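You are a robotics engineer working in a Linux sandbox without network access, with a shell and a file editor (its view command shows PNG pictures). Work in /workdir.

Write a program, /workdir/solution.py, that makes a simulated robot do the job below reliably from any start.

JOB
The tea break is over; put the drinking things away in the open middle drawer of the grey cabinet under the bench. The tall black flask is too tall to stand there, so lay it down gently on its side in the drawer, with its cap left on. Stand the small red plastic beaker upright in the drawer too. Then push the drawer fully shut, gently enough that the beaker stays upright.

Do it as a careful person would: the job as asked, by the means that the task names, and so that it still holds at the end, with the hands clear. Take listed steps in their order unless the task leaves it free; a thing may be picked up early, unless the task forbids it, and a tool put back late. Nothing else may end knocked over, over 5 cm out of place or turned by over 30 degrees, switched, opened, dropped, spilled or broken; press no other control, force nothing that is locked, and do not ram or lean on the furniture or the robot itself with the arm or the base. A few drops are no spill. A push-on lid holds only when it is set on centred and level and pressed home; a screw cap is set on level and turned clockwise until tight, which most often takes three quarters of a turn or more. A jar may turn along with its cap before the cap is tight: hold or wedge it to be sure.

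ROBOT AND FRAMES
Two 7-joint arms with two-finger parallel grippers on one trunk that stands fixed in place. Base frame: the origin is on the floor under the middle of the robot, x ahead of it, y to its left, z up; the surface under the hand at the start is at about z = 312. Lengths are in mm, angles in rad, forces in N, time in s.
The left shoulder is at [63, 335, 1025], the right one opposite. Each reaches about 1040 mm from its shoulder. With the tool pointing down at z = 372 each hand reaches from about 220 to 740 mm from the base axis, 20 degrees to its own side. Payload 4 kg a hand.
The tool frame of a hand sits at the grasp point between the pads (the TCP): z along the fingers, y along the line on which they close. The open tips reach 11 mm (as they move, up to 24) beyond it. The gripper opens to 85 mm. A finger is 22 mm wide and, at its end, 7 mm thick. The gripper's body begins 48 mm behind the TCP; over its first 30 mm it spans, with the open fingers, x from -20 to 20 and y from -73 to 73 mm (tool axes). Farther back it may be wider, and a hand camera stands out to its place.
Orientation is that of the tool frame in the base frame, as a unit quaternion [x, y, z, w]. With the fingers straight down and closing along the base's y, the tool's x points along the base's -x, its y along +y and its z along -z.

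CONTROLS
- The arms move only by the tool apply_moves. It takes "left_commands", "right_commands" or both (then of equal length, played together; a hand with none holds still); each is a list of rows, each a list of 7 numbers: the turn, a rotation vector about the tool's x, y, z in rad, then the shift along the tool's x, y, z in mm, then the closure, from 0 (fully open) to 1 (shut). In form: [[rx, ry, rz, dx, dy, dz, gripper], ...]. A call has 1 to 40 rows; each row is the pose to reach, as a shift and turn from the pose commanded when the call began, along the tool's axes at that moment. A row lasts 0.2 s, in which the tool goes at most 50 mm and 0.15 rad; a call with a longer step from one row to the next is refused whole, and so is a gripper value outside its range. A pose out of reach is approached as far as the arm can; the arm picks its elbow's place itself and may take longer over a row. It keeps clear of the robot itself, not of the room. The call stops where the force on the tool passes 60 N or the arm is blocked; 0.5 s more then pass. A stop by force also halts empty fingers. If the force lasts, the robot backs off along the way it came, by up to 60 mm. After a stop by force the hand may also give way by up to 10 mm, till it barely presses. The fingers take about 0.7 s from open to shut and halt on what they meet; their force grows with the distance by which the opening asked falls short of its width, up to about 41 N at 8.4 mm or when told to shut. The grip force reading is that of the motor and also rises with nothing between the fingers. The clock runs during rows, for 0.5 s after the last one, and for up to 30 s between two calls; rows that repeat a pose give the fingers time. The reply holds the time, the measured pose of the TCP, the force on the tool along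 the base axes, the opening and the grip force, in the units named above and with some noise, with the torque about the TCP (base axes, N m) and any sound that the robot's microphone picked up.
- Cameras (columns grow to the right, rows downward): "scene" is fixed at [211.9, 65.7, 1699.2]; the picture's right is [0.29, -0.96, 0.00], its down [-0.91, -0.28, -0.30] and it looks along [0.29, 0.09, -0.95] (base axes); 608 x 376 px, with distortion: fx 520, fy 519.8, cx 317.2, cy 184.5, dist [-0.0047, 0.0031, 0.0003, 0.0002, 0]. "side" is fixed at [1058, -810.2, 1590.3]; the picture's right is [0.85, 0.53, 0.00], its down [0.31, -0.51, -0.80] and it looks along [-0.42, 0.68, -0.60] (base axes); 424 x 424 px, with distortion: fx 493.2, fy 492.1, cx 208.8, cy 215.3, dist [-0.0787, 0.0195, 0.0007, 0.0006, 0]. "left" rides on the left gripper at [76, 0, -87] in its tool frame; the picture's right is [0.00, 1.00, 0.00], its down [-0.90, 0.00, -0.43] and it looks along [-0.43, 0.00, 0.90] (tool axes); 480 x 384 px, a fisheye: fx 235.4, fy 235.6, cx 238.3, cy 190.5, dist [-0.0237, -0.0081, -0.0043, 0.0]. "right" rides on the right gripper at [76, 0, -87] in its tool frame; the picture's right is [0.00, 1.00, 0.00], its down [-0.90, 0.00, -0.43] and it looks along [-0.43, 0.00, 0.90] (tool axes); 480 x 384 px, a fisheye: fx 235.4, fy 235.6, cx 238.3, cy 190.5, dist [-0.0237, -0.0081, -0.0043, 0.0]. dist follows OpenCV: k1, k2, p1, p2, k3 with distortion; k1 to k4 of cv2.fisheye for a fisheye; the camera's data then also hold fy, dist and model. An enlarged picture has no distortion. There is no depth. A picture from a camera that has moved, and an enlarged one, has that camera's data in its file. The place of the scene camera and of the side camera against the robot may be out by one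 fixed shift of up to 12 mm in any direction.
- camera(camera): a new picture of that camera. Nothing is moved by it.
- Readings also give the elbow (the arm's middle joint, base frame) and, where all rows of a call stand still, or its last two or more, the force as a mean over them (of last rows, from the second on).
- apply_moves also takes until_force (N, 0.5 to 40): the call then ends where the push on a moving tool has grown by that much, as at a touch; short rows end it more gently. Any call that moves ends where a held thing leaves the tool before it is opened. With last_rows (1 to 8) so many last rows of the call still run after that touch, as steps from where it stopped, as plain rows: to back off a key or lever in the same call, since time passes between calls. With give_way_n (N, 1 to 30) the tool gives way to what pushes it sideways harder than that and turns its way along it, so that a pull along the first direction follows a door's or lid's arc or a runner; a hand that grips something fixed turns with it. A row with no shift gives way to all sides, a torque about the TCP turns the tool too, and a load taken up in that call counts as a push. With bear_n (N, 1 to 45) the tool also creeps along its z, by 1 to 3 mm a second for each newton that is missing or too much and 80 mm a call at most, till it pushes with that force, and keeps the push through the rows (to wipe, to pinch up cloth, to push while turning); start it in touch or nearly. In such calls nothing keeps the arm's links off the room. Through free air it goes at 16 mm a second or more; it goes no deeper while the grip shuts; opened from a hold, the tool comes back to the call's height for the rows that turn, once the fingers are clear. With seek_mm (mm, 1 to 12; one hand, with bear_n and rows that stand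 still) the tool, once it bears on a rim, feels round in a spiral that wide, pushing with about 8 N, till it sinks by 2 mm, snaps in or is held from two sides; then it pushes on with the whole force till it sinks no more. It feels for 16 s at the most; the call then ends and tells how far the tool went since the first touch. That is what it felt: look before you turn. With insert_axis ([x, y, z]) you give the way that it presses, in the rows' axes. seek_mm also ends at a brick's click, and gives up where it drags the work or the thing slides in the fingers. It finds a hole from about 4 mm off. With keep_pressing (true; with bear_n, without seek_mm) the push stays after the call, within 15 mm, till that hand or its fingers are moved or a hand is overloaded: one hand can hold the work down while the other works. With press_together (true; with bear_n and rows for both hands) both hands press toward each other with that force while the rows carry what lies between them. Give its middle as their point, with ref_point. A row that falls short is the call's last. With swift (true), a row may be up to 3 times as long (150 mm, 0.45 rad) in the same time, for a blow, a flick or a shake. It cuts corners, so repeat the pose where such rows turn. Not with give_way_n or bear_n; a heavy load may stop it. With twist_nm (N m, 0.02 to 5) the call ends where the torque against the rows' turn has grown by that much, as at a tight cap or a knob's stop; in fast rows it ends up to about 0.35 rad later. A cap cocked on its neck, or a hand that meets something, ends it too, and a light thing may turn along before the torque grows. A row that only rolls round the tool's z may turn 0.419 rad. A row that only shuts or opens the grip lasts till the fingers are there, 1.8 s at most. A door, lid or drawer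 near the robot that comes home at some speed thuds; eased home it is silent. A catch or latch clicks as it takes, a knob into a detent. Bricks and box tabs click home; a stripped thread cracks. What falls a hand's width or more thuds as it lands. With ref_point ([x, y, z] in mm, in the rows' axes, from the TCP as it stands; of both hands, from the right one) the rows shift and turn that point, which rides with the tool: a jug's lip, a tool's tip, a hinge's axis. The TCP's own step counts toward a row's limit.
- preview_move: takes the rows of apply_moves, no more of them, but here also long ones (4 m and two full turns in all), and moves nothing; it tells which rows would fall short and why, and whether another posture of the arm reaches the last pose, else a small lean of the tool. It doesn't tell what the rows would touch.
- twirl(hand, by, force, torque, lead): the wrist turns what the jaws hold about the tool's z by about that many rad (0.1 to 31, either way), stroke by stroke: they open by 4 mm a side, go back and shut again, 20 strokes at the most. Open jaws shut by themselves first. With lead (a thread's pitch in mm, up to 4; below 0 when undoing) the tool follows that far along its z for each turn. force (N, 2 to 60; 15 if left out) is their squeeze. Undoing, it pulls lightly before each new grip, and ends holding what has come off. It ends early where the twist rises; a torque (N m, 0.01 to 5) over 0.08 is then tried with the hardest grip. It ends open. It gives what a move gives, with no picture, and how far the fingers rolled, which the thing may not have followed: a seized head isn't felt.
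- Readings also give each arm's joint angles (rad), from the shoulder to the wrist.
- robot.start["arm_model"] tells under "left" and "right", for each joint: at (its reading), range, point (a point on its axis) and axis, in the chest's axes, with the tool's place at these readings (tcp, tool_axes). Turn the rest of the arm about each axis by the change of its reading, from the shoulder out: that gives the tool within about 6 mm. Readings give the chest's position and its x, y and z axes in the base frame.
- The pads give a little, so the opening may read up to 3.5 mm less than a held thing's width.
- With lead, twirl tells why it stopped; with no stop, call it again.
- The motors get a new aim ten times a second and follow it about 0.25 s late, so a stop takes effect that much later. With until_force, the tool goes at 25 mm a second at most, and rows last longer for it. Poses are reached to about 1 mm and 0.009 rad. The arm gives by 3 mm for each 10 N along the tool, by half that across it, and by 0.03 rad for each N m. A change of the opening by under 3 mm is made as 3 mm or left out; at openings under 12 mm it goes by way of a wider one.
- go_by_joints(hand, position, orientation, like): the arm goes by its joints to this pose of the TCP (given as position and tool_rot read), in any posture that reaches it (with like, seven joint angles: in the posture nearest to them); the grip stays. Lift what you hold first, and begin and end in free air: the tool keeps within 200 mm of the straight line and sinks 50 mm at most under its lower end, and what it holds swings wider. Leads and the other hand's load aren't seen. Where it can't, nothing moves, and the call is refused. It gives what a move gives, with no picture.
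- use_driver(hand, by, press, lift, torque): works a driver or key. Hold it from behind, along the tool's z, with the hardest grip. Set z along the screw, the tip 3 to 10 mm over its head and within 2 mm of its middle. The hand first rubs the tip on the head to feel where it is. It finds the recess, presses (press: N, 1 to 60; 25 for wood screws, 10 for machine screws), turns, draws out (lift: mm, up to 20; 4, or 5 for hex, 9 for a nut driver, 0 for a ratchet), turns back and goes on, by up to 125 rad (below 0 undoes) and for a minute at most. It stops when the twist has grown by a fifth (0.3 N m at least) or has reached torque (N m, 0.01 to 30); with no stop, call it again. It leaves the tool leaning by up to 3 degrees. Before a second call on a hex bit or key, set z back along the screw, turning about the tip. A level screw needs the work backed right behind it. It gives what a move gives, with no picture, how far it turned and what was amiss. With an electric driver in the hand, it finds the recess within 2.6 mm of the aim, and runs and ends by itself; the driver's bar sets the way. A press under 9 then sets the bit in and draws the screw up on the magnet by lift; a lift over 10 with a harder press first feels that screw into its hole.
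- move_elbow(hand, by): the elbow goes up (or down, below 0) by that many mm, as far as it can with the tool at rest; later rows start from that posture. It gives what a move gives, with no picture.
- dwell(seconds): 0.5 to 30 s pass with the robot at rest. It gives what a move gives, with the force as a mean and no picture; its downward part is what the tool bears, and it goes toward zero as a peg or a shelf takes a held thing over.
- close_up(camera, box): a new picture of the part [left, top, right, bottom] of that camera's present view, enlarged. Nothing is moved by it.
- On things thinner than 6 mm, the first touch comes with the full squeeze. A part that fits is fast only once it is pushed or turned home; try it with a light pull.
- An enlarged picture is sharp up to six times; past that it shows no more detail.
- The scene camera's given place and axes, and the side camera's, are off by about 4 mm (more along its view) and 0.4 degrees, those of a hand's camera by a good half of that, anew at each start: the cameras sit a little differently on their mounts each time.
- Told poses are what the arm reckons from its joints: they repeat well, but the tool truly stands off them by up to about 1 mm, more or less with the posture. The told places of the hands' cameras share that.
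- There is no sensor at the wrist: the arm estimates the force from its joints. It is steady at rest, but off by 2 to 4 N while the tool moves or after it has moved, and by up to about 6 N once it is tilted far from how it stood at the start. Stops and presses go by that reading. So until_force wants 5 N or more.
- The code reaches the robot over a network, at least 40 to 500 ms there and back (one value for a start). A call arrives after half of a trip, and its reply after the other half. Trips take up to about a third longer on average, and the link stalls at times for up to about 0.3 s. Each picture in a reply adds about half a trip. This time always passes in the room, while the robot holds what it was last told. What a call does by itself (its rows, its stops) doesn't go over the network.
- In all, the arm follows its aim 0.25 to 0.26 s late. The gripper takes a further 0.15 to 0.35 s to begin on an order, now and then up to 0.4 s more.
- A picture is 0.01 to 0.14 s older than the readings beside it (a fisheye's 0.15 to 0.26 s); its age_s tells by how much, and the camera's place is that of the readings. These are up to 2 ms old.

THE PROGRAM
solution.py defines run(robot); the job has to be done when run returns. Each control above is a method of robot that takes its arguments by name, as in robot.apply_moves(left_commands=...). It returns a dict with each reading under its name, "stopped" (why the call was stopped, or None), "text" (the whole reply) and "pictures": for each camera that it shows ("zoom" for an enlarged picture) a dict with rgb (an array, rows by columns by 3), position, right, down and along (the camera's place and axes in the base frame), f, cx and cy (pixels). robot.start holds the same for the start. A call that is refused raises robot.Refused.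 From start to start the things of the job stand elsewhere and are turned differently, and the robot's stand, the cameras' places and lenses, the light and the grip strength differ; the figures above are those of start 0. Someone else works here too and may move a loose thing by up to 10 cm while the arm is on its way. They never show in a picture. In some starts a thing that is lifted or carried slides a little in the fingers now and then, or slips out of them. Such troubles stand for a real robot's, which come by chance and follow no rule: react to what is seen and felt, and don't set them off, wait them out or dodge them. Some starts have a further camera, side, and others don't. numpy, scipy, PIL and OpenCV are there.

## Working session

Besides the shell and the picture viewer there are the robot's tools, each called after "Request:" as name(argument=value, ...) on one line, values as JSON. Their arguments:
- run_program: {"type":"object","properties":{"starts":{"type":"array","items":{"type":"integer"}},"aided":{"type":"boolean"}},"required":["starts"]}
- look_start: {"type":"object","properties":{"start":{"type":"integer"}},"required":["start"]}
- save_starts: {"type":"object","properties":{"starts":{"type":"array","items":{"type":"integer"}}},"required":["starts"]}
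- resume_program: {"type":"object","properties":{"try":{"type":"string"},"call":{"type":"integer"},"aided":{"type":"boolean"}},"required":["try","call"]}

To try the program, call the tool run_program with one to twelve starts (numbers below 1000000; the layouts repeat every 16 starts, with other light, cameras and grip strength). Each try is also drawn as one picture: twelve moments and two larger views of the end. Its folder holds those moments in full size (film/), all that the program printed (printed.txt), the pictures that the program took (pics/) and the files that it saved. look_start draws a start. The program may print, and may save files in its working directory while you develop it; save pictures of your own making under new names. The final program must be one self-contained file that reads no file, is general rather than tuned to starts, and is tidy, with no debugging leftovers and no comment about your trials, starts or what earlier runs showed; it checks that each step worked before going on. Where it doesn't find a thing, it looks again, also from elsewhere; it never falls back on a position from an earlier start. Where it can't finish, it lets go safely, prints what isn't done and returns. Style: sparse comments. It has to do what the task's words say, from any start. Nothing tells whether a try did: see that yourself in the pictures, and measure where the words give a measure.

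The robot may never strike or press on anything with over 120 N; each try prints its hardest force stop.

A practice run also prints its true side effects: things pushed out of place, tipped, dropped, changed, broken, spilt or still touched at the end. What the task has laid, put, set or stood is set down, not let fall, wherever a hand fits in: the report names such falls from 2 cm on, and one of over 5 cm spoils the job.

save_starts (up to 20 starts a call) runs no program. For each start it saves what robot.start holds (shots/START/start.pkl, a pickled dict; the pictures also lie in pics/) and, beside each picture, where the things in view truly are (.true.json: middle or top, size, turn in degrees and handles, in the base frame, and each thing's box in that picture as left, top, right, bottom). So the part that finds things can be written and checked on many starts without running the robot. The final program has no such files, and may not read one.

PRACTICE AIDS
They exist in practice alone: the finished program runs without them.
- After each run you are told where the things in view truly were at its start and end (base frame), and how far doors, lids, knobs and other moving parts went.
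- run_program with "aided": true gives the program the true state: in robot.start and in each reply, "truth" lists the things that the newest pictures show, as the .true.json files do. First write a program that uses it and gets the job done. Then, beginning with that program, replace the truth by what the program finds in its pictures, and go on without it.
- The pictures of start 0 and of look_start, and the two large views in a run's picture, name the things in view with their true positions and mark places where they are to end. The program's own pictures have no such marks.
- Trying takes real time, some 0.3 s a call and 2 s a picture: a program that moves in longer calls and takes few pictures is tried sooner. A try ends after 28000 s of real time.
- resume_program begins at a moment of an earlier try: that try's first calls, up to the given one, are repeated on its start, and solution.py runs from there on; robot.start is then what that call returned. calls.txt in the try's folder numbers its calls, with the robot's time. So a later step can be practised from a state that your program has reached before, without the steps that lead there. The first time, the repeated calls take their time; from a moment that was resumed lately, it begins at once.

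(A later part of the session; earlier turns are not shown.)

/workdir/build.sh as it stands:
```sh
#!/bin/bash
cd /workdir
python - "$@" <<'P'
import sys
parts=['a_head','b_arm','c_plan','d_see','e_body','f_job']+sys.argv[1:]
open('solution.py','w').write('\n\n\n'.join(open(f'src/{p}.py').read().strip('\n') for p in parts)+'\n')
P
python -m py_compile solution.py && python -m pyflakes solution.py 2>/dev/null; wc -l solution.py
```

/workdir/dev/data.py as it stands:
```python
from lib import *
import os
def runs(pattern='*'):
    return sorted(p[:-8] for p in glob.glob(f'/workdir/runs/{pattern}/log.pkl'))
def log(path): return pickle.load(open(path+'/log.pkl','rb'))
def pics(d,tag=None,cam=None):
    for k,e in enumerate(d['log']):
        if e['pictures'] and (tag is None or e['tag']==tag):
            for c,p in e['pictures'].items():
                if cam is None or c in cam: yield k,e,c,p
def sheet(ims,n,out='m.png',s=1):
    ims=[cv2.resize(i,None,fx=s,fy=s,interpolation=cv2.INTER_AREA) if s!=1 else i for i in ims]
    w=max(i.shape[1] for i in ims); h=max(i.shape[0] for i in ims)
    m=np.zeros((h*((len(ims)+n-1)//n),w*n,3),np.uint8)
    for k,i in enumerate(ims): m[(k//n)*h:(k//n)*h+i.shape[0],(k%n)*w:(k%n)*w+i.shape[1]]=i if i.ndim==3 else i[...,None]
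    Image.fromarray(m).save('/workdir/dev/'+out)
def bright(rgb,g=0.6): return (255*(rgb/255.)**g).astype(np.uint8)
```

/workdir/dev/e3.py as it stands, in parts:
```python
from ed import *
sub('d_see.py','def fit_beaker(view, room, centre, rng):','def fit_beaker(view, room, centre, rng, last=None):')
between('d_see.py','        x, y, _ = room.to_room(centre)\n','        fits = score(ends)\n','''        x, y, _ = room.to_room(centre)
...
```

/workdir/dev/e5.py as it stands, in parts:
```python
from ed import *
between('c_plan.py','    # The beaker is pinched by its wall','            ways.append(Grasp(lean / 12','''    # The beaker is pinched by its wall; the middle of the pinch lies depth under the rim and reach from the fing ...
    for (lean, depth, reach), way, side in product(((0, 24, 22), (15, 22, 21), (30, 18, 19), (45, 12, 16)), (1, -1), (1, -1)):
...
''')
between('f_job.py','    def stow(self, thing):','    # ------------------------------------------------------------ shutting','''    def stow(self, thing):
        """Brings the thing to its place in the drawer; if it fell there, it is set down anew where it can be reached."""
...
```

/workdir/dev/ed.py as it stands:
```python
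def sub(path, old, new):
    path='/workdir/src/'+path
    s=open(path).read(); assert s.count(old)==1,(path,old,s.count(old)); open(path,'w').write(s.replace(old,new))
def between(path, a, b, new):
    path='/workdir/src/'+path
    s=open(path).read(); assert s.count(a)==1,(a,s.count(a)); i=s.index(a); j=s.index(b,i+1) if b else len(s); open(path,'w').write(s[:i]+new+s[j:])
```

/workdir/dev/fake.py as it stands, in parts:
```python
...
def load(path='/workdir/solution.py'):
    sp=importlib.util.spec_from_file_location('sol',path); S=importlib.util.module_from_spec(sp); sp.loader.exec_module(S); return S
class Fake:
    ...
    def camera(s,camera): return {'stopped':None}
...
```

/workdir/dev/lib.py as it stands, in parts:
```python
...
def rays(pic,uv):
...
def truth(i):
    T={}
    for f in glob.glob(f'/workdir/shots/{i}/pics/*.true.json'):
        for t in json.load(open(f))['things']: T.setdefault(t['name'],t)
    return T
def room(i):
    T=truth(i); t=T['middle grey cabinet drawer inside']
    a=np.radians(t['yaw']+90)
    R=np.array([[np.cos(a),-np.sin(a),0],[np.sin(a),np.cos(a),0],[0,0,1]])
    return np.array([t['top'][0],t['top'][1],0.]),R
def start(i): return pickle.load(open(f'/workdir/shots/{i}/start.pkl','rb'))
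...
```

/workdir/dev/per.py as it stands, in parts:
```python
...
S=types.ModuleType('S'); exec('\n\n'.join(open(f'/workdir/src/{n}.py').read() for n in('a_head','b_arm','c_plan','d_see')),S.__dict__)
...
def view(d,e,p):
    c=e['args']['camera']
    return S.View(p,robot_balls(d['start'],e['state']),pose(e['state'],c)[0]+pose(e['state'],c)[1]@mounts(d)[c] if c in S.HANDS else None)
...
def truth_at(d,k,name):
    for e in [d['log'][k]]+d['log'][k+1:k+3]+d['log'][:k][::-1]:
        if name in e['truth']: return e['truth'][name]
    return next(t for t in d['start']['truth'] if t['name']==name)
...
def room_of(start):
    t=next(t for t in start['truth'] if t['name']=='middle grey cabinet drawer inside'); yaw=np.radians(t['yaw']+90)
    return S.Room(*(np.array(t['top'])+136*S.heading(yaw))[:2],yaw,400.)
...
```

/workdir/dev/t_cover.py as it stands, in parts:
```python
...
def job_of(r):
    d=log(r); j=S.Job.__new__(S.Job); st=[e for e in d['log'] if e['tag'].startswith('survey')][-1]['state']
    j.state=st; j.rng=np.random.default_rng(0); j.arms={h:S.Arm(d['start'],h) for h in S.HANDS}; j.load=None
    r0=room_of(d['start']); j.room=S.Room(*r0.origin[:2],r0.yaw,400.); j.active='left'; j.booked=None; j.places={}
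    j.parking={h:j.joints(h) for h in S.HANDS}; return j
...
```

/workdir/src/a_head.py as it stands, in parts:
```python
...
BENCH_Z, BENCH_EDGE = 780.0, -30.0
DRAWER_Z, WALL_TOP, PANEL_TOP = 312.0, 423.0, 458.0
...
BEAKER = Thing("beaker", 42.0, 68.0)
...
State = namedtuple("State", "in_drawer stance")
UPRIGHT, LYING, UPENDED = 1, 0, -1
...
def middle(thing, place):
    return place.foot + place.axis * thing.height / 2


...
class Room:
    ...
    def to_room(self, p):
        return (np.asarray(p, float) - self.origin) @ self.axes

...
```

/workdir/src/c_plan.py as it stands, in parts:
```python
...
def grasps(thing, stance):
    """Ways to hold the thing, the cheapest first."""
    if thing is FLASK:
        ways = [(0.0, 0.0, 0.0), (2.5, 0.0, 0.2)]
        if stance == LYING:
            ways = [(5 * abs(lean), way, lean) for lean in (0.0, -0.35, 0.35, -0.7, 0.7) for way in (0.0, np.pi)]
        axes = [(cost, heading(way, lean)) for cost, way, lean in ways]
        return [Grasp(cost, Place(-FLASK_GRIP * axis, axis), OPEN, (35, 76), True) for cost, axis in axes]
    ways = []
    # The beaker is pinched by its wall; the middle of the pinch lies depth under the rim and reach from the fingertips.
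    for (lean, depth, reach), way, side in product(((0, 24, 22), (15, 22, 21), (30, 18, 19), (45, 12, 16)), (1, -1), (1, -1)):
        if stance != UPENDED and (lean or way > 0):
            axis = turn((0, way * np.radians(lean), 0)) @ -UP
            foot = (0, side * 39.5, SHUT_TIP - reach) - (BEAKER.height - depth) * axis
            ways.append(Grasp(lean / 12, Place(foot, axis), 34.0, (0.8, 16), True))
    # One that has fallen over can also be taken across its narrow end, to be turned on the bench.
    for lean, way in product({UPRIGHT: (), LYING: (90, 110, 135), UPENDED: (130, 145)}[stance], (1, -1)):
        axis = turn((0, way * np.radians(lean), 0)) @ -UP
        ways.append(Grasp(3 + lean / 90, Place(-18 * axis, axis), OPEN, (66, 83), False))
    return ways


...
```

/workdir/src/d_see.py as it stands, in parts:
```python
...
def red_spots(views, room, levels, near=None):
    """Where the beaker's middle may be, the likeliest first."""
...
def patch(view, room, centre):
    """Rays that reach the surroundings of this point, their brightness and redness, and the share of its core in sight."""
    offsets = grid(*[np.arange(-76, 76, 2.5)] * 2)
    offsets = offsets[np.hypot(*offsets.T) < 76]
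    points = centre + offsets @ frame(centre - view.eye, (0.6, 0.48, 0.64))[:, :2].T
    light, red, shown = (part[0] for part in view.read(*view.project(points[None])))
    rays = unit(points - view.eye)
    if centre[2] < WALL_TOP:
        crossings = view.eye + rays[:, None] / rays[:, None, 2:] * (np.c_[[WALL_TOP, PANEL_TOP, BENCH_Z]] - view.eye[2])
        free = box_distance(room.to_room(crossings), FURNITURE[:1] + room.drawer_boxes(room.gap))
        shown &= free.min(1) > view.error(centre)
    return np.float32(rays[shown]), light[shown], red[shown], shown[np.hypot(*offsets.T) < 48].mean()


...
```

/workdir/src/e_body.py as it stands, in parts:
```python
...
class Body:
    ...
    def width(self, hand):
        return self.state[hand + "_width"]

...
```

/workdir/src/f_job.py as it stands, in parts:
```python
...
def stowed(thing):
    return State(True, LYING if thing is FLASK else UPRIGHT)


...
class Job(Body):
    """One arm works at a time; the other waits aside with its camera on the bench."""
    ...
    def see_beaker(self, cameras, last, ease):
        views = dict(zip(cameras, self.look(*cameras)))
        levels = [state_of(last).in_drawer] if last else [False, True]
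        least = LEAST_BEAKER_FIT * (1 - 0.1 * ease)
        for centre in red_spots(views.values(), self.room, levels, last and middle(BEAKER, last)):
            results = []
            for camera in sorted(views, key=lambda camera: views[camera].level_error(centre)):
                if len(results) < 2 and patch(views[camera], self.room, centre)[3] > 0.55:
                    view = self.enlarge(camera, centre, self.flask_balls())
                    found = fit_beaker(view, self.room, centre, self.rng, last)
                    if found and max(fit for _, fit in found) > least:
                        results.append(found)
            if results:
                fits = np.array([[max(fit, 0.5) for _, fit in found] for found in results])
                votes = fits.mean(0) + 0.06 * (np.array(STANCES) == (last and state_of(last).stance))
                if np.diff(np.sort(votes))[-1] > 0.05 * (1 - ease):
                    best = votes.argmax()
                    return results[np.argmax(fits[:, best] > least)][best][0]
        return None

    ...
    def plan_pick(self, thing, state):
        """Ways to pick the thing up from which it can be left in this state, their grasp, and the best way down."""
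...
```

Request:
run_program(starts=[80,81,83,85,86,75,79,76], aided=true)

```text
start 80: the program ran to its end; ended at 379 s after 222 calls; force stops 0; side effects: none; picture: runs/024_start80/film.png
truly, at the start (base frame, mm): black flask middle [491.0, 274.0, 911.0], turned -171.0 degrees; middle grey cabinet drawer inside top [568.0, -26.0, 312.0], turned -45.0 degrees; red beaker middle [668.0, 242.0, 814.0], turned 37.0 degrees; middle grey cabinet drawer middle [522.0, -72.0, 348.0], slid to 400.0 (shut 0.0, open 455.0); flask cap middle [491.0, 274.0, 1035.0], turned -171.0 degrees
truly, at the end (base frame, mm): black flask middle [849.0, 160.0, 346.0], turned 135.0 degrees; red beaker middle [723.0, 244.0, 346.0], turned -55.0 degrees; middle grey cabinet drawer middle [805.0, 211.0, 348.0], slid to 0.0 (shut 0.0, open 455.0); top grey cabinet drawer middle [808.0, 214.0, 503.0], slid to 0.0 (shut 0.0, open 455.0); ribbed case lid middle [484.0, 723.0, 869.0], turned 45.0 degrees; card case middle [484.0, 723.0, 866.0], turned 45.0 degrees; ribbed case lid middle [483.0, 725.0, 844.0], turned 49.0 degrees; card case middle [483.0, 725.0, 841.0], turned 49.0 degrees; ribbed case lid middle [486.0, 726.0, 819.0], turned 45.0 degrees
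truly, parts that move: middle grey cabinet drawer slides from 0 (shut) to 455 (open) mm: 400 at the start, 0 to 400 on the way, 0 at the end; top grey cabinet drawer slides from 0 (shut) to 455 (open) mm: 0 at the start, 0 to 0 on the way, 0 at the end; bottom grey cabinet drawer slides from 0 (shut) to 455 (open) mm: 0 at the start, 0 to 0 on the way, 0 at the end
The flask needs another go: it slid in the fingers.
DROP beaker drawer [-133.   59.  346.] tilt 0 yaw -105.0
The beaker needs another go: rig drop.
PUT [-236.   80.  346.] tilt 0
The flask and the beaker are in the drawer, and the drawer is shut.

start 81: the program ran to its end; ended at 448 s after 289 calls; force stops 0; side effects: red beaker was dropped, not set down; picture: runs/024_start81/film.png
truly, at the start (base frame, mm): black flask middle [605.0, 165.0, 911.0], turned 78.0 degrees; middle grey cabinet drawer inside top [568.0, -26.0, 312.0], turned -45.0 degrees; red beaker middle [726.0, 313.0, 814.0], turned -155.0 degrees; middle grey cabinet drawer middle [522.0, -72.0, 348.0], slid to 400.0 (shut 0.0, open 455.0); flask cap middle [605.0, 165.0, 1035.0], turned 78.0 degrees; ribbed case lid middle [796.0, 436.0, 806.0], turned 54.0 degrees; ribbed case lid middle [710.0, 539.0, 791.0], turned -48.0 degrees
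truly, at the end (base frame, mm): black flask middle [893.0, 112.0, 345.0], turned 135.0 degrees; red beaker middle [743.0, 187.0, 346.0], turned 61.0 degrees; middle grey cabinet drawer middle [805.0, 211.0, 348.0], slid to -0.0 (shut 0.0, open 455.0); top grey cabinet drawer middle [808.0, 214.0, 503.0], slid to 0.0 (shut 0.0, open 455.0); ribbed case lid middle [484.0, 723.0, 869.0], turned 45.0 degrees; card case middle [484.0, 723.0, 866.0], turned 45.0 degrees; ribbed case lid middle [483.0, 725.0, 844.0], turned 49.0 degrees; card case middle [483.0, 725.0, 841.0], turned 49.0 degrees; ribbed case lid middle [486.0, 726.0, 819.0], turned 45.0 degrees
truly, parts that move: middle grey cabinet drawer slides from 0 (shut) to 455 (open) mm: 400 at the start, 0 to 400 on the way, -0 at the end; top grey cabinet drawer slides from 0 (shut) to 455 (open) mm: 0 at the start, 0 to 0 on the way, 0 at the end; bottom grey cabinet drawer slides from 0 (shut) to 455 (open) mm: 0 at the start, 0 to 0 on the way, 0 at the end
  108 put/put/travel 182.0 stopped in row 5 (left hand): the held thing left the tool; the commanded pose is now the measured one None
The beaker needs another go: it slipped out of the fingers.
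DROP beaker drawer [-261.   26.  346.] tilt 0 yaw 16.0
The beaker needs another go: rig drop.
The beaker needs another go: it is not where it was.
The beaker needs another go: it is not where it was.
The beaker needs another go: it is not where it was.
The beaker needs another go: it is not where it was.
The beaker needs another go: it is not where it was.
The beaker needs another go: it is not where it was.
The beaker needs another go: it is not where it was.
The beaker needs another go: it is not where it was.
The flask and the beaker are in the drawer, and the drawer is shut.

start 83: the program ran to its end; ended at 366 s after 214 calls; force stops 0; side effects: none; picture: runs/024_start83/film.png
truly, at the start (base frame, mm): black flask middle [707.0, 235.0, 911.0], turned 13.0 degrees; middle grey cabinet drawer inside top [639.0, -26.0, 312.0], turned -45.0 degrees; red beaker middle [643.0, 401.0, 814.0], turned 145.0 degrees; middle grey cabinet drawer middle [593.0, -72.0, 348.0], slid to 400.0 (shut 0.0, open 455.0); flask cap middle [707.0, 235.0, 1035.0], turned 13.0 degrees
truly, at the end (base frame, mm): black flask middle [923.0, 152.0, 346.0], turned -45.0 degrees; red beaker middle [796.0, 246.0, 346.0], turned 40.0 degrees; middle grey cabinet drawer middle [876.0, 211.0, 348.0], slid to -0.0 (shut 0.0, open 455.0); top grey cabinet drawer middle [879.0, 214.0, 503.0], slid to 0.0 (shut 0.0, open 455.0); ribbed case lid middle [555.0, 723.0, 869.0], turned 45.0 degrees; ribbed case lid middle [553.0, 725.0, 844.0], turned 49.0 degrees; ribbed case lid middle [506.0, 814.0, 844.0], turned 37.0 degrees; ribbed case lid middle [557.0, 726.0, 819.0], turned 45.0 degrees; ribbed case lid middle [509.0, 813.0, 819.0], turned 39.0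 degrees
truly, parts that move: middle grey cabinet drawer slides from 0 (shut) to 455 (open) mm: 400 at the start, 0 to 400 on the way, -0 at the end; top grey cabinet drawer slides from 0 (shut) to 455 (open) mm: 0 at the start, 0 to 0 on the way, 0 at the end; bottom grey cabinet drawer slides from 0 (shut) to 455 (open) mm: 0 at the start, 0 to 0 on the way, 0 at the end
The flask needs another go: it slid in the fingers.
The flask needs another go: it slid in the fingers.
DROP beaker bench [166. 280. 814.] tilt 0 yaw 53.0
The beaker needs another go: rig drop.
PUT [-236.   79.  346.] tilt 0
The flask and the beaker are in the drawer, and the drawer is shut.

start 85: the program ran to its end; ended at 453 s after 333 calls; force stops 0; side effects: red beaker was dropped, not set down; picture: runs/024_start85/film.png
truly, at the start (base frame, mm): black flask middle [633.0, 324.0, 911.0], turned 157.0 degrees; middle grey cabinet drawer inside top [674.0, -61.0, 312.0], turned -45.0 degrees; red beaker middle [682.0, 141.0, 814.0], turned 135.0 degrees; middle grey cabinet drawer middle [628.0, -107.0, 348.0], slid to 400.0 (shut 0.0, open 455.0); ribbed case lid middle [404.0, 806.0, 791.0], turned -39.0 degrees; ribbed case lid middle [590.0, 688.0, 869.0], turned 45.0 degrees; card case middle [590.0, 688.0, 866.0], turned 45.0 degrees; ribbed case lid middle [541.0, 778.0, 844.0], turned 37.0 degrees; ribbed case lid middle [588.0, 690.0, 844.0], turned 49.0 degrees; card case middle [541.0, 778.0, 841.0], turned 37.0 degrees; card case middle [588.0, 690.0, 841.0], turned 49.0 degrees; ribbed case lid middle [544.0, 778.0, 819.0], turned 39.0 degrees; ribbed case lid middle [592.0, 691.0, 819.0], turned 45.0 degrees; card case middle [544.0, 778.0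, 816.0], turned 39.0 degrees; card case middle [592.0, 691.0, 816.0], turned 45.0 degrees; ribbed case lid middle [545.0, 780.0, 794.0], turned 38.0 degrees
truly, at the end (base frame, mm): black flask middle [956.0, 120.0, 346.0], turned 135.0 degrees; red beaker middle [807.0, 242.0, 346.0], turned 41.0 degrees; middle grey cabinet drawer middle [911.0, 176.0, 348.0], slid to -0.0 (shut 0.0, open 455.0); top grey cabinet drawer middle [914.0, 179.0, 503.0], slid to 0.0 (shut 0.0, open 455.0); ribbed case lid middle [590.0, 688.0, 869.0], turned 45.0 degrees
truly, parts that move: middle grey cabinet drawer slides from 0 (shut) to 455 (open) mm: 400 at the start, 0 to 400 on the way, -0 at the end; top grey cabinet drawer slides from 0 (shut) to 455 (open) mm: 0 at the start, 0 to 0 on the way, 0 at the end; bottom grey cabinet drawer slides from 0 (shut) to 455 (open) mm: 0 at the start, 0 to 0 on the way, 0 at the end
The beaker needs another go: it is not where it was.
  129 put/put/travel/grip 215.9 None thud
DROP beaker drawer [-227.  120.  346.] tilt 0 yaw -4.0
The beaker needs another go: rig drop.
The beaker needs another go: it is not where it was.
The beaker needs another go: it is not where it was.
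The beaker needs another go: it is not where it was.
The beaker needs another go: it is not where it was.
The beaker needs another go: it is not where it was.
The beaker needs another go: it is not where it was.
The beaker needs another go: it is not where it was.
The beaker needs another go: it is not where it was.
The flask and the beaker are in the drawer, and the drawer is shut.

start 86: the program ran to its end; ended at 349 s after 206 calls; force stops 0; side effects: none; picture: runs/024_start86/film.png
truly, at the start (base frame, mm): black flask middle [455.0, 372.0, 911.0], turned -143.0 degrees; middle grey cabinet drawer inside top [639.0, -26.0, 312.0], turned -45.0 degrees; red beaker middle [693.0, 314.0, 814.0], turned 121.0 degrees; middle grey cabinet drawer middle [593.0, -71.0, 348.0], slid to 400.0 (shut 0.0, open 455.0); flask cap middle [455.0, 372.0, 1035.0], turned -143.0 degrees
truly, at the end (base frame, mm): black flask middle [919.0, 163.0, 346.0], turned 135.0 degrees; red beaker middle [755.0, 207.0, 346.0], turned -85.0 degrees; middle grey cabinet drawer middle [876.0, 212.0, 348.0], slid to -0.0 (shut 0.0, open 455.0); top grey cabinet drawer middle [879.0, 214.0, 503.0], slid to 0.0 (shut 0.0, open 455.0)
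truly, parts that move: middle grey cabinet drawer slides from 0 (shut) to 455 (open) mm: 400 at the start, 0 to 400 on the way, -0 at the end; top grey cabinet drawer slides from 0 (shut) to 455 (open) mm: 0 at the start, 0 to 0 on the way, 0 at the end; bottom grey cabinet drawer slides from 0 (shut) to 455 (open) mm: 0 at the start, 0 to 0 on the way, 0 at the end
The beaker needs another go: it is not where it was.
DROP beaker drawer [-171.   70.  346.] tilt 0 yaw -15.0
The beaker needs another go: rig drop.
PUT [-291.   81.  346.] tilt 0
The flask and the beaker are in the drawer, and the drawer is shut.

start 75: the program ran to its end; ended at 352 s after 183 calls; force stops 0; side effects: none; picture: runs/024_start75/film.png
truly, at the start (base frame, mm): black flask middle [897.0, 1.0, 911.0], turned -29.0 degrees; middle grey cabinet drawer inside top [504.0, -179.0, 312.0], turned -135.0 degrees; red beaker middle [817.0, -154.0, 814.0], turned -83.0 degrees; middle grey cabinet drawer middle [459.0, -133.0, 348.0], slid to 400.0 (shut 0.0, open 455.0); ribbed case lid middle [593.0, -545.0, 831.0], turned -43.0 degrees; card case middle [593.0, -545.0, 828.0], turned -43.0 degrees; ribbed case lid middle [594.0, -544.0, 806.0], turned -45.0 degrees; finished case crate middle [474.0, -587.0, 865.0], turned -135.0 degrees; card case middle [594.0, -544.0, 803.0], turned -45.0 degrees; ribbed case lid middle [528.0, -611.0, 806.0], turned -42.0 degrees; card case middle [528.0, -611.0, 803.0], turned -42.0 degrees
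truly, at the end (base frame, mm): black flask middle [690.0, -461.0, 346.0], turned -135.0 degrees; red beaker middle [854.0, -420.0, 346.0], turned -151.0 degrees; middle grey cabinet drawer middle [742.0, -416.0, 348.0], slid to -0.0 (shut 0.0, open 455.0); top grey cabinet drawer middle [744.0, -419.0, 503.0], slid to 0.0 (shut 0.0, open 455.0)
truly, parts that move: middle grey cabinet drawer slides from 0 (shut) to 455 (open) mm: 400 at the start, 0 to 400 on the way, -0 at the end; top grey cabinet drawer slides from 0 (shut) to 455 (open) mm: 0 at the start, 0 to 0 on the way, 0 at the end; bottom grey cabinet drawer slides from 0 (shut) to 455 (open) mm: 0 at the start, 0 to 0 on the way, 0 at the end
DROP beaker bench [ 73. 277. 814.] tilt 0 yaw -160.0
The beaker needs another go: rig drop.
PUT [-121.   79.  346.] tilt 0
The flask and the beaker are in the drawer, and the drawer is shut.

start 79: the program ran to its end; ended at 316 s after 206 calls; force stops 0; side effects: none; picture: runs/024_start79/film.png
truly, at the start (base frame, mm): black flask middle [268.0, 587.0, 911.0], turned 83.0 degrees; middle grey cabinet drawer inside top [520.0, 433.0, 312.0], turned 0.0 degrees; red beaker middle [492.0, 671.0, 814.0], turned -47.0 degrees; middle grey cabinet drawer middle [520.0, 369.0, 348.0], slid to 400.0 (shut 0.0, open 455.0); flask cap middle [268.0, 587.0, 1035.0], turned 83.0 degrees
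truly, at the end (base frame, mm): black flask middle [467.0, 763.0, 346.0], turned 0.0 degrees; red beaker middle [598.0, 677.0, 346.0], turned -81.0 degrees; middle grey cabinet drawer middle [520.0, 769.0, 348.0], slid to -0.0 (shut 0.0, open 455.0); top grey cabinet drawer middle [520.0, 773.0, 503.0], slid to 0.0 (shut 0.0, open 455.0)
truly, parts that move: middle grey cabinet drawer slides from 0 (shut) to 455 (open) mm: 400 at the start, 0 to 400 on the way, -0 at the end; top grey cabinet drawer slides from 0 (shut) to 455 (open) mm: 0 at the start, 0 to 0 on the way, 0 at the end; bottom grey cabinet drawer slides from 0 (shut) to 455 (open) mm: 0 at the start, 0 to 0 on the way, 0 at the end
  104 pick 146.8 stopped in row 6 (left hand): the held thing left the tool; the commanded pose is now the measured one None
The beaker needs another go: it slipped out of the fingers.
DROP beaker bench [120. -58. 814.] tilt 0 yaw -59.0
The beaker needs another go: rig drop.
PUT [-295.  -81.  346.] tilt 0
The flask and the beaker are in the drawer, and the drawer is shut.

start 76: the program ran to its end; ended at 484 s after 234 calls; force stops 0; side effects: none; picture: runs/024_start76/film.png
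truly, at the start (base frame, mm): black flask middle [486.0, 350.0, 911.0], turned 82.0 degrees; middle grey cabinet drawer inside top [639.0, -97.0, 312.0], turned -45.0 degrees; red beaker middle [621.0, 199.0, 814.0], turned 54.0 degrees; middle grey cabinet drawer middle [593.0, -142.0, 348.0], slid to 400.0 (shut 0.0, open 455.0); flask cap middle [486.0, 349.0, 1035.0], turned 82.0 degrees
truly, at the end (base frame, mm): black flask middle [917.0, 90.0, 346.0], turned -45.0 degrees; red beaker middle [792.0, 176.0, 346.0], turned 167.0 degrees; middle grey cabinet drawer middle [876.0, 141.0, 348.0], slid to -0.0 (shut 0.0, open 455.0); top grey cabinet drawer middle [879.0, 144.0, 503.0], slid to 0.0 (shut 0.0, open 455.0); ribbed case lid middle [555.0, 652.0, 869.0], turned 45.0 degrees; card case middle [555.0, 652.0, 866.0], turned 45.0 degrees; ribbed case lid middle [553.0, 654.0, 844.0], turned 49.0 degrees; ribbed case lid middle [506.0, 743.0, 844.0], turned 37.0 degrees
truly, parts that move: middle grey cabinet drawer slides from 0 (shut) to 455 (open) mm: 400 at the start, 0 to 400 on the way, -0 at the end; top grey cabinet drawer slides from 0 (shut) to 455 (open) mm: 0 at the start, 0 to 0 on the way, 0 at the end; bottom grey cabinet drawer slides from 0 (shut) to 455 (open) mm: 0 at the start, 0 to 0 on the way, 0 at the end
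DROP beaker bench [170. 113. 822.] tilt 88 yaw -2.0
The beaker needs another go: rig drop.
ACROSS [-1.  0. -0.] width 81.6
PUT [124. 211. 822.] tilt 88
PUT [-235.   83.  346.] tilt 0
The flask and the beaker are in the drawer, and the drawer is shut.
```

```bash
cd /workdir; tail -22 runs/024_start85/notes.txt | head -9 | cut -c1-170; tail -22 runs/024_start81/notes.txt | head -9 | cut -c1-170; cd dev; python - <<'P'
from per import *
ims=[]
for r in ('024_start85','024_start81'):
    d=log('/workdir/runs/'+r)
    ks=[k for k,e in enumerate(d['log']) if e['tag']=='pick/track' and e['name']=='camera']
    k=ks[-1]; print(r,k,[ (e['name'],e['args']) for e in d['log'][k:k+2]][:2] if 0 else k)
    for kk in (k,k+1):
        for c,p in (d['log'][kk]['pictures'] or {}).items(): ims.append(bright(p['rgb'],0.8))
sheet(ims,2)
P
```

```text
254 pick/track beaker [1, 1] fits [[0.95, 0.74, 0.64]] t 0.6 err [ 1. -0.  0.] tilt 0/0 
256 pick/check_way/track flask [1, 0] fits [0.68] t 0.9 err [4. 0. 0.] tilt 90/90 
259 pick/track beaker [1, 1] fits [[0.9, 0.73, 0.68]] t 0.3 err [ 1. -1.  0.] tilt 0/0 
261 pick/check_way/track flask [1, 0] fits [0.73] t 1.0 err [15.  3.  0.] tilt 90/90 
263 pick/track beaker NONE fits [] t 0.1
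270 find beaker [1, 1] fits [[0.95, 0.74, 0.64], [0.94, 0.65, 0.64]] t 1.2 err [1. 0. 0.] tilt 0/0 
276 pick/track beaker [1, 1] fits [[0.95, 0.74, 0.63]] t 0.6 err [ 1. -1.  0.] tilt 0/0 
278 pick/check_way/track flask [1, 0] fits [0.68] t 1.0 err [3. 1. 0.] tilt 90/90 
281 pick/track beaker [1, 1] fits [[0.9, 0.73, 0.68]] t 0.5 err [ 1. -1.  0.] tilt 0/0 
207 pick/track beaker NONE fits [] t 0.0
214 find beaker [1, 1] fits [[0.94, 0.84, 0.78], [0.95, 0.69, 0.75]] t 1.2 err [ 2. -0. -0.] tilt 0/0 
217 pick/track beaker [1, 1] fits [[0.89, 0.79, 0.77]] t 0.4 err [ 2. -0. -0.] tilt 0/0 
219 pick/check_way/track flask [1, 0] fits [0.58] t 0.8 err [4. 2. 0.] tilt 90/90 
221 pick/track beaker NONE fits [] t 0.1
228 find beaker [1, 1] fits [[0.93, 0.83, 0.77], [0.95, 0.69, 0.75]] t 1.1 err [ 1.  0. -0.] tilt 0/0 
231 pick/track beaker [1, 1] fits [[0.88, 0.8, 0.76]] t 0.5 err [ 3. -1. -0.] tilt 0/0 
233 pick/check_way/track flask [1, 0] fits [0.58] t 1.3 err [4. 1. 0.] tilt 90/90 
235 pick/track beaker NONE fits [] t 0.0
024_start85 306 306
024_start81 262 262
```

View /workdir/dev/m.png

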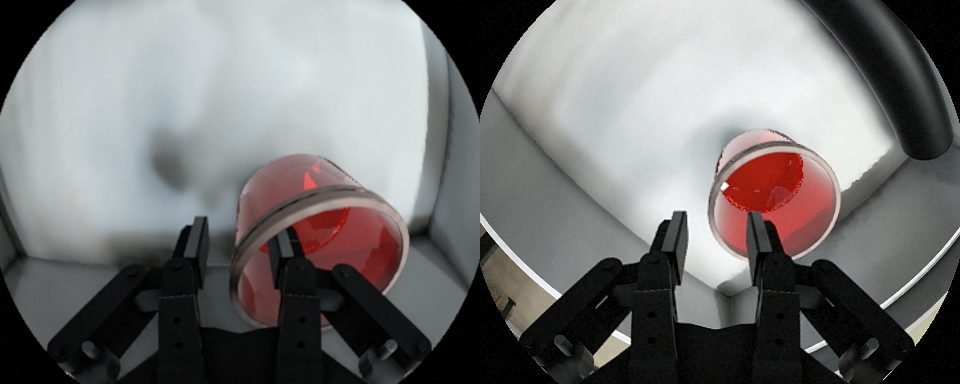

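```bash
cd /workdir/dev; cat > t_dbg.py <<'P'
from per import *
for r,k in (('024_start85',306),('024_start81',262)):
    d=log('/workdir/runs/'+r); e=d['log'][k]; rm=room_of(d['start']); v=view(d,e,list(e['pictures'].values())[0])
    c=np.array(truth_at(d,k,'red beaker')['centre'])
    sp=S.red_spots([v],rm,[True],c); print(r,'eye',rm.to_room(v.eye).round(0),'spots',[(s-c).round(0) for s in sp],'share',[S.patch(v,rm,s)[3] for s in sp+[c]])
P
python t_dbg.py; python - <<'P'
from ed import *
sub('d_see.py','''        crossings = view.eye + rays[:, None] / rays[:, None, 2:] * (np.c_[[WALL_TOP, PANEL_TOP, BENCH_Z]] - view.eye[2])
''','''        drops = np.minimum(0, np.c_[[WALL_TOP, PANEL_TOP, BENCH_Z]] - view.eye[2])
        crossings = view.eye + rays[:, None] / rays[:, None, 2:] * drops
''')
sub('c_plan.py',"(66, 83), False","(66, 84.3), False")
P
python t_dbg.py
```

```text
024_start85 eye [-196.   37.  449.] spots [array([-39., -26.,   0.])] share [0.0818260120585702, 0.3772609819121447]
024_start81 eye [-181.   -1.  506.] spots [array([-1., -4.,  0.])] share [0.43496985357450474, 0.4788975021533161]
024_start85 eye [-196.   37.  449.] spots [array([-39., -26.,   0.])] share [0.788975021533161, 0.58656330749354]
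024_start81 eye [-181.   -1.  506.] spots [array([-1., -4.,  0.])] share [0.830318690783807, 0.8397932816537468]
```

```bash
cd /workdir; cd dev; python - <<'P'
from ed import *
sub('f_job.py','''        for centre in red_spots(views.values(), self.room, levels, last and middle(BEAKER, last)):
''','''        near = last and middle(BEAKER, last)
        for centre in red_spots(views.values(), self.room, levels, near) + [near] * bool(last):
''')
P
cd ..; cat > src/y_across.py <<'P'
open_inject = '''
_grasps, _put = grasps, Job.put
RIG = dict(step=0)
def grasps(thing, stance):
    ways = _grasps(thing, stance)
    if thing is BEAKER and RIG['step'] == 1:
        return [w._replace(for_drawer=False, cost=0) for w in ways if w.for_drawer and w.cost > 3.5]
    if thing is BEAKER and stance == LYING and RIG['step'] == 2:
        return [w for w in ways if not w.for_drawer]
    return ways
def put(self, states):
    thing, kind = self.load.thing, int(abs(self.robot.start['right_position'][0]) * 10) % 2
    if thing is BEAKER:
        print('HELD', self.load.grasp.held.axis.round(2), 'width', self.width(self.load.hand), end=' ')
        if RIG['step'] == 1:
            states = [State(False, LYING)] + states
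        elif RIG['step'] == 2 and kind:
            states = [State(False, UPENDED)] + states
    _put(self, states)
    if thing is BEAKER or RIG['step'] == 0:
        RIG['step'] += 1
    if thing is BEAKER:
        self.robot.camera(camera='scene')
        t = self.robot.truth['red beaker']
        print('PUT', self.room.to_room(t['centre']).round(0), 'tilt', t['tilt'])
Job.put = put
'''
P
./build.sh z_log y_across
```

```text
1507 solution.py
```

Request:
run_program(starts=[100,101,103,104,107,111], aided=true)

```text
start 100: the program ran to its end; ended at 309 s after 190 calls; force stops 0; side effects: red beaker tipped; picture: runs/025_start100/film.png
truly, at the start (base frame, mm): black flask middle [544.0, 248.0, 911.0], turned 6.0 degrees; middle grey cabinet drawer inside top [603.0, -61.0, 312.0], turned -45.0 degrees; red beaker middle [681.0, 213.0, 814.0], turned -132.0 degrees; middle grey cabinet drawer middle [558.0, -107.0, 348.0], slid to 400.0 (shut 0.0, open 455.0); flask cap middle [544.0, 248.0, 1035.0], turned 6.0 degrees
truly, at the end (base frame, mm): black flask middle [592.0, -151.0, 346.0], turned -45.0 degrees; middle grey cabinet drawer inside top [603.0, -61.0, 312.0], turned -45.0 degrees; red beaker middle [723.0, 178.0, 822.0], turned 73.0 degrees; middle grey cabinet drawer middle [558.0, -107.0, 348.0], slid to 400.0 (shut 0.0, open 455.0); ribbed case lid middle [969.0, 28.0, 831.0], turned 47.0 degrees; card case middle [969.0, 28.0, 828.0], turned 47.0 degrees; ribbed case lid middle [969.0, 29.0, 806.0], turned 45.0 degrees; card case middle [969.0, 29.0, 803.0], turned 45.0 degrees; ribbed case lid middle [831.0, 401.0, 806.0], turned 54.0 degrees; case base middle [976.0, 287.0, 791.0], turned -6.0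 degrees; ribbed case lid middle [1035.0, -38.0, 806.0], turned 48.0 degrees; finished case crate middle [1011.0, -92.0, 865.0], turned -45.0 degrees; case base middle [930.0, 431.0, 791.0], turned -24.0 degrees; ribbed case lid middle [745.0, 504.0, 791.0], turned -48.0 degrees; ribbed case lid middle [950.0, 433.0, 813.0], turned -86.0 degrees; case base middle [1093.0, 267.0, 803.0], turned 99.0 degrees
truly, parts that move: middle grey cabinet drawer slides from 0 (shut) to 455 (open) mm: 400 at the start, 400 to 400 on the way, 400 at the end; top grey cabinet drawer slides from 0 (shut) to 455 (open) mm: 0 at the start, 0 to 0 on the way, 0 at the end
HELD [ 0.7  0.  -0.7] width 8.8 PUT [116.  82. 822.] tilt 88
The beaker needs another go: no way to take it was found.
The beaker needs another go: no way to take it was found.
The beaker needs another go: no way to take it was found.
The beaker needs another go: it is not where it was.
The beaker needs another go: no way to take it was found.
The beaker needs another go: no way to take it was found.
The beaker needs another go: no way to take it was found.
The beaker needs another go: no way to take it was found.
The beaker needs another go: no way to take it was found.
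Not done: standing the beaker in the drawer, shutting the drawer (the beaker could not be put in the drawer).

start 101: the program ran to its end; ended at 291 s after 184 calls; force stops 0; side effects: red beaker tipped; picture: runs/025_start101/film.png
truly, at the start (base frame, mm): black flask middle [634.0, 324.0, 911.0], turned 157.0 degrees; middle grey cabinet drawer inside top [674.0, -62.0, 312.0], turned -45.0 degrees; red beaker middle [682.0, 141.0, 814.0], turned 135.0 degrees; middle grey cabinet drawer middle [628.0, -107.0, 348.0], slid to 400.0 (shut 0.0, open 455.0); ribbed case lid middle [404.0, 806.0, 791.0], turned -39.0 degrees; ribbed case lid middle [590.0, 687.0, 869.0], turned 45.0 degrees; card case middle [590.0, 687.0, 866.0], turned 45.0 degrees; ribbed case lid middle [541.0, 778.0, 844.0], turned 37.0 degrees; ribbed case lid middle [589.0, 690.0, 844.0], turned 49.0 degrees; card case middle [541.0, 778.0, 841.0], turned 37.0 degrees; card case middle [589.0, 690.0, 841.0], turned 49.0 degrees; ribbed case lid middle [544.0, 778.0, 819.0], turned 39.0 degrees; ribbed case lid middle [592.0, 690.0, 819.0], turned 45.0 degrees; card case middle [544.0, 778.0, 816.0], turned 39.0 degrees; card case middle [592.0, 690.0, 816.0], turned 45.0 degrees; ribbed case lid middle [545.0, 780.0, 794.0], turned 38.0 degrees
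truly, at the end (base frame, mm): black flask middle [680.0, -174.0, 346.0], turned 135.0 degrees; middle grey cabinet drawer inside top [674.0, -62.0, 312.0], turned -45.0 degrees; red beaker middle [834.0, 141.0, 822.0], turned 103.0 degrees; middle grey cabinet drawer middle [628.0, -107.0, 348.0], slid to 400.0 (shut 0.0, open 455.0)
truly, parts that move: middle grey cabinet drawer slides from 0 (shut) to 455 (open) mm: 400 at the start, 400 to 400 on the way, 400 at the end; top grey cabinet drawer slides from 0 (shut) to 455 (open) mm: 0 at the start, 0 to 0 on the way, 0 at the end
HELD [ 0.7  0.  -0.7] width 8.3 PUT [121.  25. 822.] tilt 88
The beaker needs another go: no way to take it was found.
The beaker needs another go: no way to take it was found.
The beaker needs another go: no way to take it was found.
The beaker needs another go: no way to take it was found.
The beaker needs another go: no way to take it was found.
The beaker needs another go: no way to take it was found.
The beaker needs another go: no way to take it was found.
The beaker needs another go: no way to take it was found.
The beaker needs another go: no way to take it was found.
Not done: standing the beaker in the drawer, shutting the drawer (the beaker could not be put in the drawer).

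start 103: the program ran to its end; ended at 363 s after 193 calls; force stops 0; side effects: red beaker tipped; picture: runs/025_start103/film.png
truly, at the start (base frame, mm): black flask middle [455.0, 336.0, 911.0], turned 167.0 degrees; middle grey cabinet drawer inside top [639.0, -97.0, 312.0], turned -45.0 degrees; red beaker middle [725.0, 210.0, 814.0], turned 142.0 degrees; middle grey cabinet drawer middle [593.0, -142.0, 348.0], slid to 400.0 (shut 0.0, open 455.0); flask cap middle [455.0, 336.0, 1035.0], turned 167.0 degrees; ribbed case lid middle [555.0, 652.0, 869.0], turned 45.0 degrees
truly, at the end (base frame, mm): black flask middle [627.0, -187.0, 346.0], turned 134.0 degrees; middle grey cabinet drawer inside top [639.0, -97.0, 312.0], turned -45.0 degrees; red beaker middle [804.0, 93.0, 822.0], turned 70.0 degrees; middle grey cabinet drawer middle [593.0, -142.0, 348.0], slid to 400.0 (shut 0.0, open 455.0)
truly, parts that move: middle grey cabinet drawer slides from 0 (shut) to 455 (open) mm: 400 at the start, 400 to 400 on the way, 400 at the end; top grey cabinet drawer slides from 0 (shut) to 455 (open) mm: 0 at the start, 0 to 0 on the way, 0 at the end
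The beaker needs another go: it is not where it was.
HELD [ 0.7  0.  -0.7] width 8.8 PUT [119.  18. 822.] tilt 88
The beaker needs another go: no way to take it was found.
The beaker needs another go: no way to take it was found.
The beaker needs another go: no way to take it was found.
The beaker needs another go: no way to take it was found.
The beaker needs another go: no way to take it was found.
The beaker needs another go: no way to take it was found.
The beaker needs another go: no way to take it was found.
The beaker needs another go: no way to take it was found.
Not done: standing the beaker in the drawer, shutting the drawer (the beaker could not be put in the drawer).

start 104: the program ran to its end; ended at 285 s after 182 calls; force stops 0; side effects: red beaker tipped; picture: runs/025_start104/film.png
truly, at the start (base frame, mm): black flask middle [499.0, 270.0, 911.0], turned 30.0 degrees; middle grey cabinet drawer inside top [674.0, -132.0, 312.0], turned -45.0 degrees; red beaker middle [735.0, 106.0, 814.0], turned -15.0 degrees; middle grey cabinet drawer middle [628.0, -178.0, 348.0], slid to 400.0 (shut 0.0, open 455.0); flask cap middle [499.0, 270.0, 1035.0], turned 30.0 degrees; ribbed case lid middle [590.0, 617.0, 869.0], turned 45.0 degrees; ribbed case lid middle [691.0, 565.0, 844.0], turned 63.0 degrees; card case middle [590.0, 617.0, 866.0], turned 45.0 degrees; card case middle [691.0, 565.0, 841.0], turned 63.0 degrees; ribbed case lid middle [589.0, 619.0, 844.0], turned 49.0 degrees
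truly, at the end (base frame, mm): black flask middle [669.0, -229.0, 346.0], turned -45.0 degrees; middle grey cabinet drawer inside top [674.0, -132.0, 312.0], turned -45.0 degrees; red beaker middle [838.0, 56.0, 822.0], turned -107.0 degrees; middle grey cabinet drawer middle [628.0, -178.0, 348.0], slid to 400.0 (shut 0.0, open 455.0)
truly, parts that move: middle grey cabinet drawer slides from 0 (shut) to 455 (open) mm: 400 at the start, 400 to 400 on the way, 400 at the end; top grey cabinet drawer slides from 0 (shut) to 455 (open) mm: 0 at the start, 0 to 0 on the way, 0 at the end
HELD [ 0.7  0.  -0.7] width 9.9 PUT [114.  16. 822.] tilt 88
The beaker needs another go: no way to take it was found.
The beaker needs another go: no way to take it was found.
The beaker needs another go: no way to take it was found.
The beaker needs another go: no way to take it was found.
The beaker needs another go: no way to take it was found.
The beaker needs another go: no way to take it was found.
The beaker needs another go: no way to take it was found.
The beaker needs another go: no way to take it was found.
The beaker needs another go: no way to take it was found.
Not done: standing the beaker in the drawer, shutting the drawer (the beaker could not be put in the drawer).

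start 107: the program ran to its end; ended at 458 s after 240 calls; force stops 0; side effects: none; picture: runs/025_start107/film.png
truly, at the start (base frame, mm): black flask middle [897.0, 1.0, 911.0], turned -29.0 degrees; middle grey cabinet drawer inside top [504.0, -179.0, 312.0], turned -135.0 degrees; red beaker middle [817.0, -154.0, 814.0], turned -83.0 degrees; middle grey cabinet drawer middle [459.0, -133.0, 348.0], slid to 400.0 (shut 0.0, open 455.0); ribbed case lid middle [593.0, -545.0, 831.0], turned -43.0 degrees; card case middle [593.0, -545.0, 828.0], turned -43.0 degrees; finished case crate middle [474.0, -587.0, 865.0], turned -135.0 degrees; ribbed case lid middle [594.0, -544.0, 806.0], turned -45.0 degrees; card case middle [594.0, -544.0, 803.0], turned -45.0 degrees; ribbed case lid middle [528.0, -611.0, 806.0], turned -42.0 degrees; card case middle [528.0, -611.0, 803.0], turned -42.0 degrees
truly, at the end (base frame, mm): black flask middle [703.0, -450.0, 346.0], turned -135.0 degrees; red beaker middle [748.0, -284.0, 346.0], turned 2.0 degrees; middle grey cabinet drawer middle [742.0, -416.0, 348.0], slid to -0.0 (shut 0.0, open 455.0); top grey cabinet drawer middle [744.0, -419.0, 503.0], slid to 0.0 (shut 0.0, open 455.0); finished case crate middle [474.0, -587.0, 865.0], turned -135.0 degrees; ribbed case lid middle [528.0, -611.0, 806.0], turned -42.0 degrees; card case middle [528.0, -611.0, 803.0], turned -42.0 degrees; ribbed case lid middle [593.0, -545.0, 831.0], turned -43.0 degrees; card case middle [593.0, -545.0, 828.0], turned -43.0 degrees
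truly, parts that move: middle grey cabinet drawer slides from 0 (shut) to 455 (open) mm: 400 at the start, 0 to 400 on the way, -0 at the end; top grey cabinet drawer slides from 0 (shut) to 455 (open) mm: 0 at the start, 0 to 0 on the way, 0 at the end; bottom grey cabinet drawer slides from 0 (shut) to 455 (open) mm: 0 at the start, 0 to 0 on the way, 0 at the end
HELD [ 0.7  0.  -0.7] width 9.1 PUT [120. 153. 822.] tilt 88
HELD [-1.  0. -0.] width 82.7 PUT [122.  18. 822.] tilt 88
HELD [-0.3  0.  -1. ] width 6.0 PUT [-292.   98.  346.] tilt 0
The flask and the beaker are in the drawer, and the drawer is shut.

start 111: the program ran to its end; ended at 480 s after 248 calls; force stops 0; side effects: none; picture: runs/025_start111/film.png
truly, at the start (base frame, mm): black flask middle [268.0, 587.0, 911.0], turned 83.0 degrees; middle grey cabinet drawer inside top [520.0, 433.0, 312.0], turned 0.0 degrees; red beaker middle [492.0, 671.0, 814.0], turned -47.0 degrees; middle grey cabinet drawer middle [520.0, 369.0, 348.0], slid to 400.0 (shut 0.0, open 455.0); flask cap middle [268.0, 587.0, 1035.0], turned 83.0 degrees
truly, at the end (base frame, mm): black flask middle [447.0, 766.0, 346.0], turned 0.0 degrees; red beaker middle [599.0, 855.0, 346.0], turned -114.0 degrees; middle grey cabinet drawer middle [520.0, 769.0, 348.0], slid to -0.0 (shut 0.0, open 455.0); top grey cabinet drawer middle [520.0, 773.0, 503.0], slid to 0.0 (shut 0.0, open 455.0)
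truly, parts that move: middle grey cabinet drawer slides from 0 (shut) to 455 (open) mm: 400 at the start, 0 to 400 on the way, -0 at the end; top grey cabinet drawer slides from 0 (shut) to 455 (open) mm: 0 at the start, 0 to 0 on the way, 0 at the end; bottom grey cabinet drawer slides from 0 (shut) to 455 (open) mm: 0 at the start, 0 to 0 on the way, 0 at the end
The beaker needs another go: it is not where it was.
HELD [ 0.7  0.  -0.7] width 8.8 PUT [114.  19. 822.] tilt 88
HELD [ 1.  0. -0.] width 83.2 PUT [118. 146. 821.] tilt 88
HELD [-0.3  0.  -1. ] width 6.0 PUT [-120.  -84.  346.] tilt 0
The flask and the beaker are in the drawer, and the drawer is shut.
```

```bash
cd /workdir/dev; python - <<'P'
from t_cover import *
for r in runs('025_start10[0134]'):
    j=job_of(r); d=log(r); t=[e['truth']['red beaker'] for e in d['log'] if 'red beaker' in e['truth']][-1]
    put(j,S.FLASK,S.State(True,0),(-206,-65),0); c=j.room.to_room(t['centre'])[:2]
    out=[]
    for a in (-0.5,0,0.5):
        put(j,S.BEAKER,S.State(False,0),c,np.pi+a-j.room.yaw); p=j.plan_pick(S.BEAKER,S.stowed(S.BEAKER)); out.append(p and (p[0][0].hand,p[1].cost,round(p[0][0].cost,1)))
    print(r[-8:],out)
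P
cd ..; cat > src/y_across.py <<'P'
open_inject = '''
_grasps, _put, _rest = grasps, Job.put, rest_options
RIG = dict(step=0)
def grasps(thing, stance):
    ways = _grasps(thing, stance)
    if thing is BEAKER and RIG['step'] == 1:
        return [w._replace(for_drawer=False, cost=0) for w in ways if w.for_drawer and w.cost > 3.5]
    if thing is BEAKER and stance == LYING and RIG['step'] == 2:
        return [w for w in ways if not w.for_drawer]
    if thing is BEAKER and stance == LYING and RIG['step'] == 3:
        return [w for w in ways if not w.for_drawer and w.cost > 4.4]
    return ways
def rest_options(thing, held, room, state, taken):
    ps, rots, costs = _rest(thing, held, room, state, taken)
    if thing is BEAKER and RIG['step'] == 2 and len(ps) and not state.stance:
        costs = 8 * (1 - (rots @ held.axis) @ room.axes[:, 0])
    return ps, rots, costs
def put(self, states):
    thing = self.load.thing
    if thing is BEAKER:
        print('HELD', self.load.grasp.held.axis.round(2), 'width', self.width(self.load.hand), end=' ')
        if RIG['step'] == 1:
            states = [State(False, LYING)] + states
        elif RIG['step'] == 3:
            states = [State(False, UPENDED)] + states
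    _put(self, states)
    if thing is BEAKER or RIG['step'] == 0:
        RIG['step'] += 1
    if thing is BEAKER:
        self.robot.camera(camera='scene')
        t = self.robot.truth['red beaker']
        print('PUT', self.room.to_room(t['centre']).round(0), 'tilt', t['tilt'])
Job.put = put
'''
P
./build.sh z_log y_across
```

```text
start100 [('left', 1.25, 4.1), ('right', 1.25, 3.9), ('left', 1.25, 3.0)]
start101 [('left', 1.25, 4.0), ('left', 1.25, 3.7), ('right', 1.25, 3.6)]
start103 [('left', 1.25, 4.0), ('left', 1.25, 3.8), ('right', 1.25, 3.7)]
start104 [('right', 1.25, 4.8), ('right', 1.25, 3.8), ('right', 1.25, 3.6)]
1514 solution.py
```

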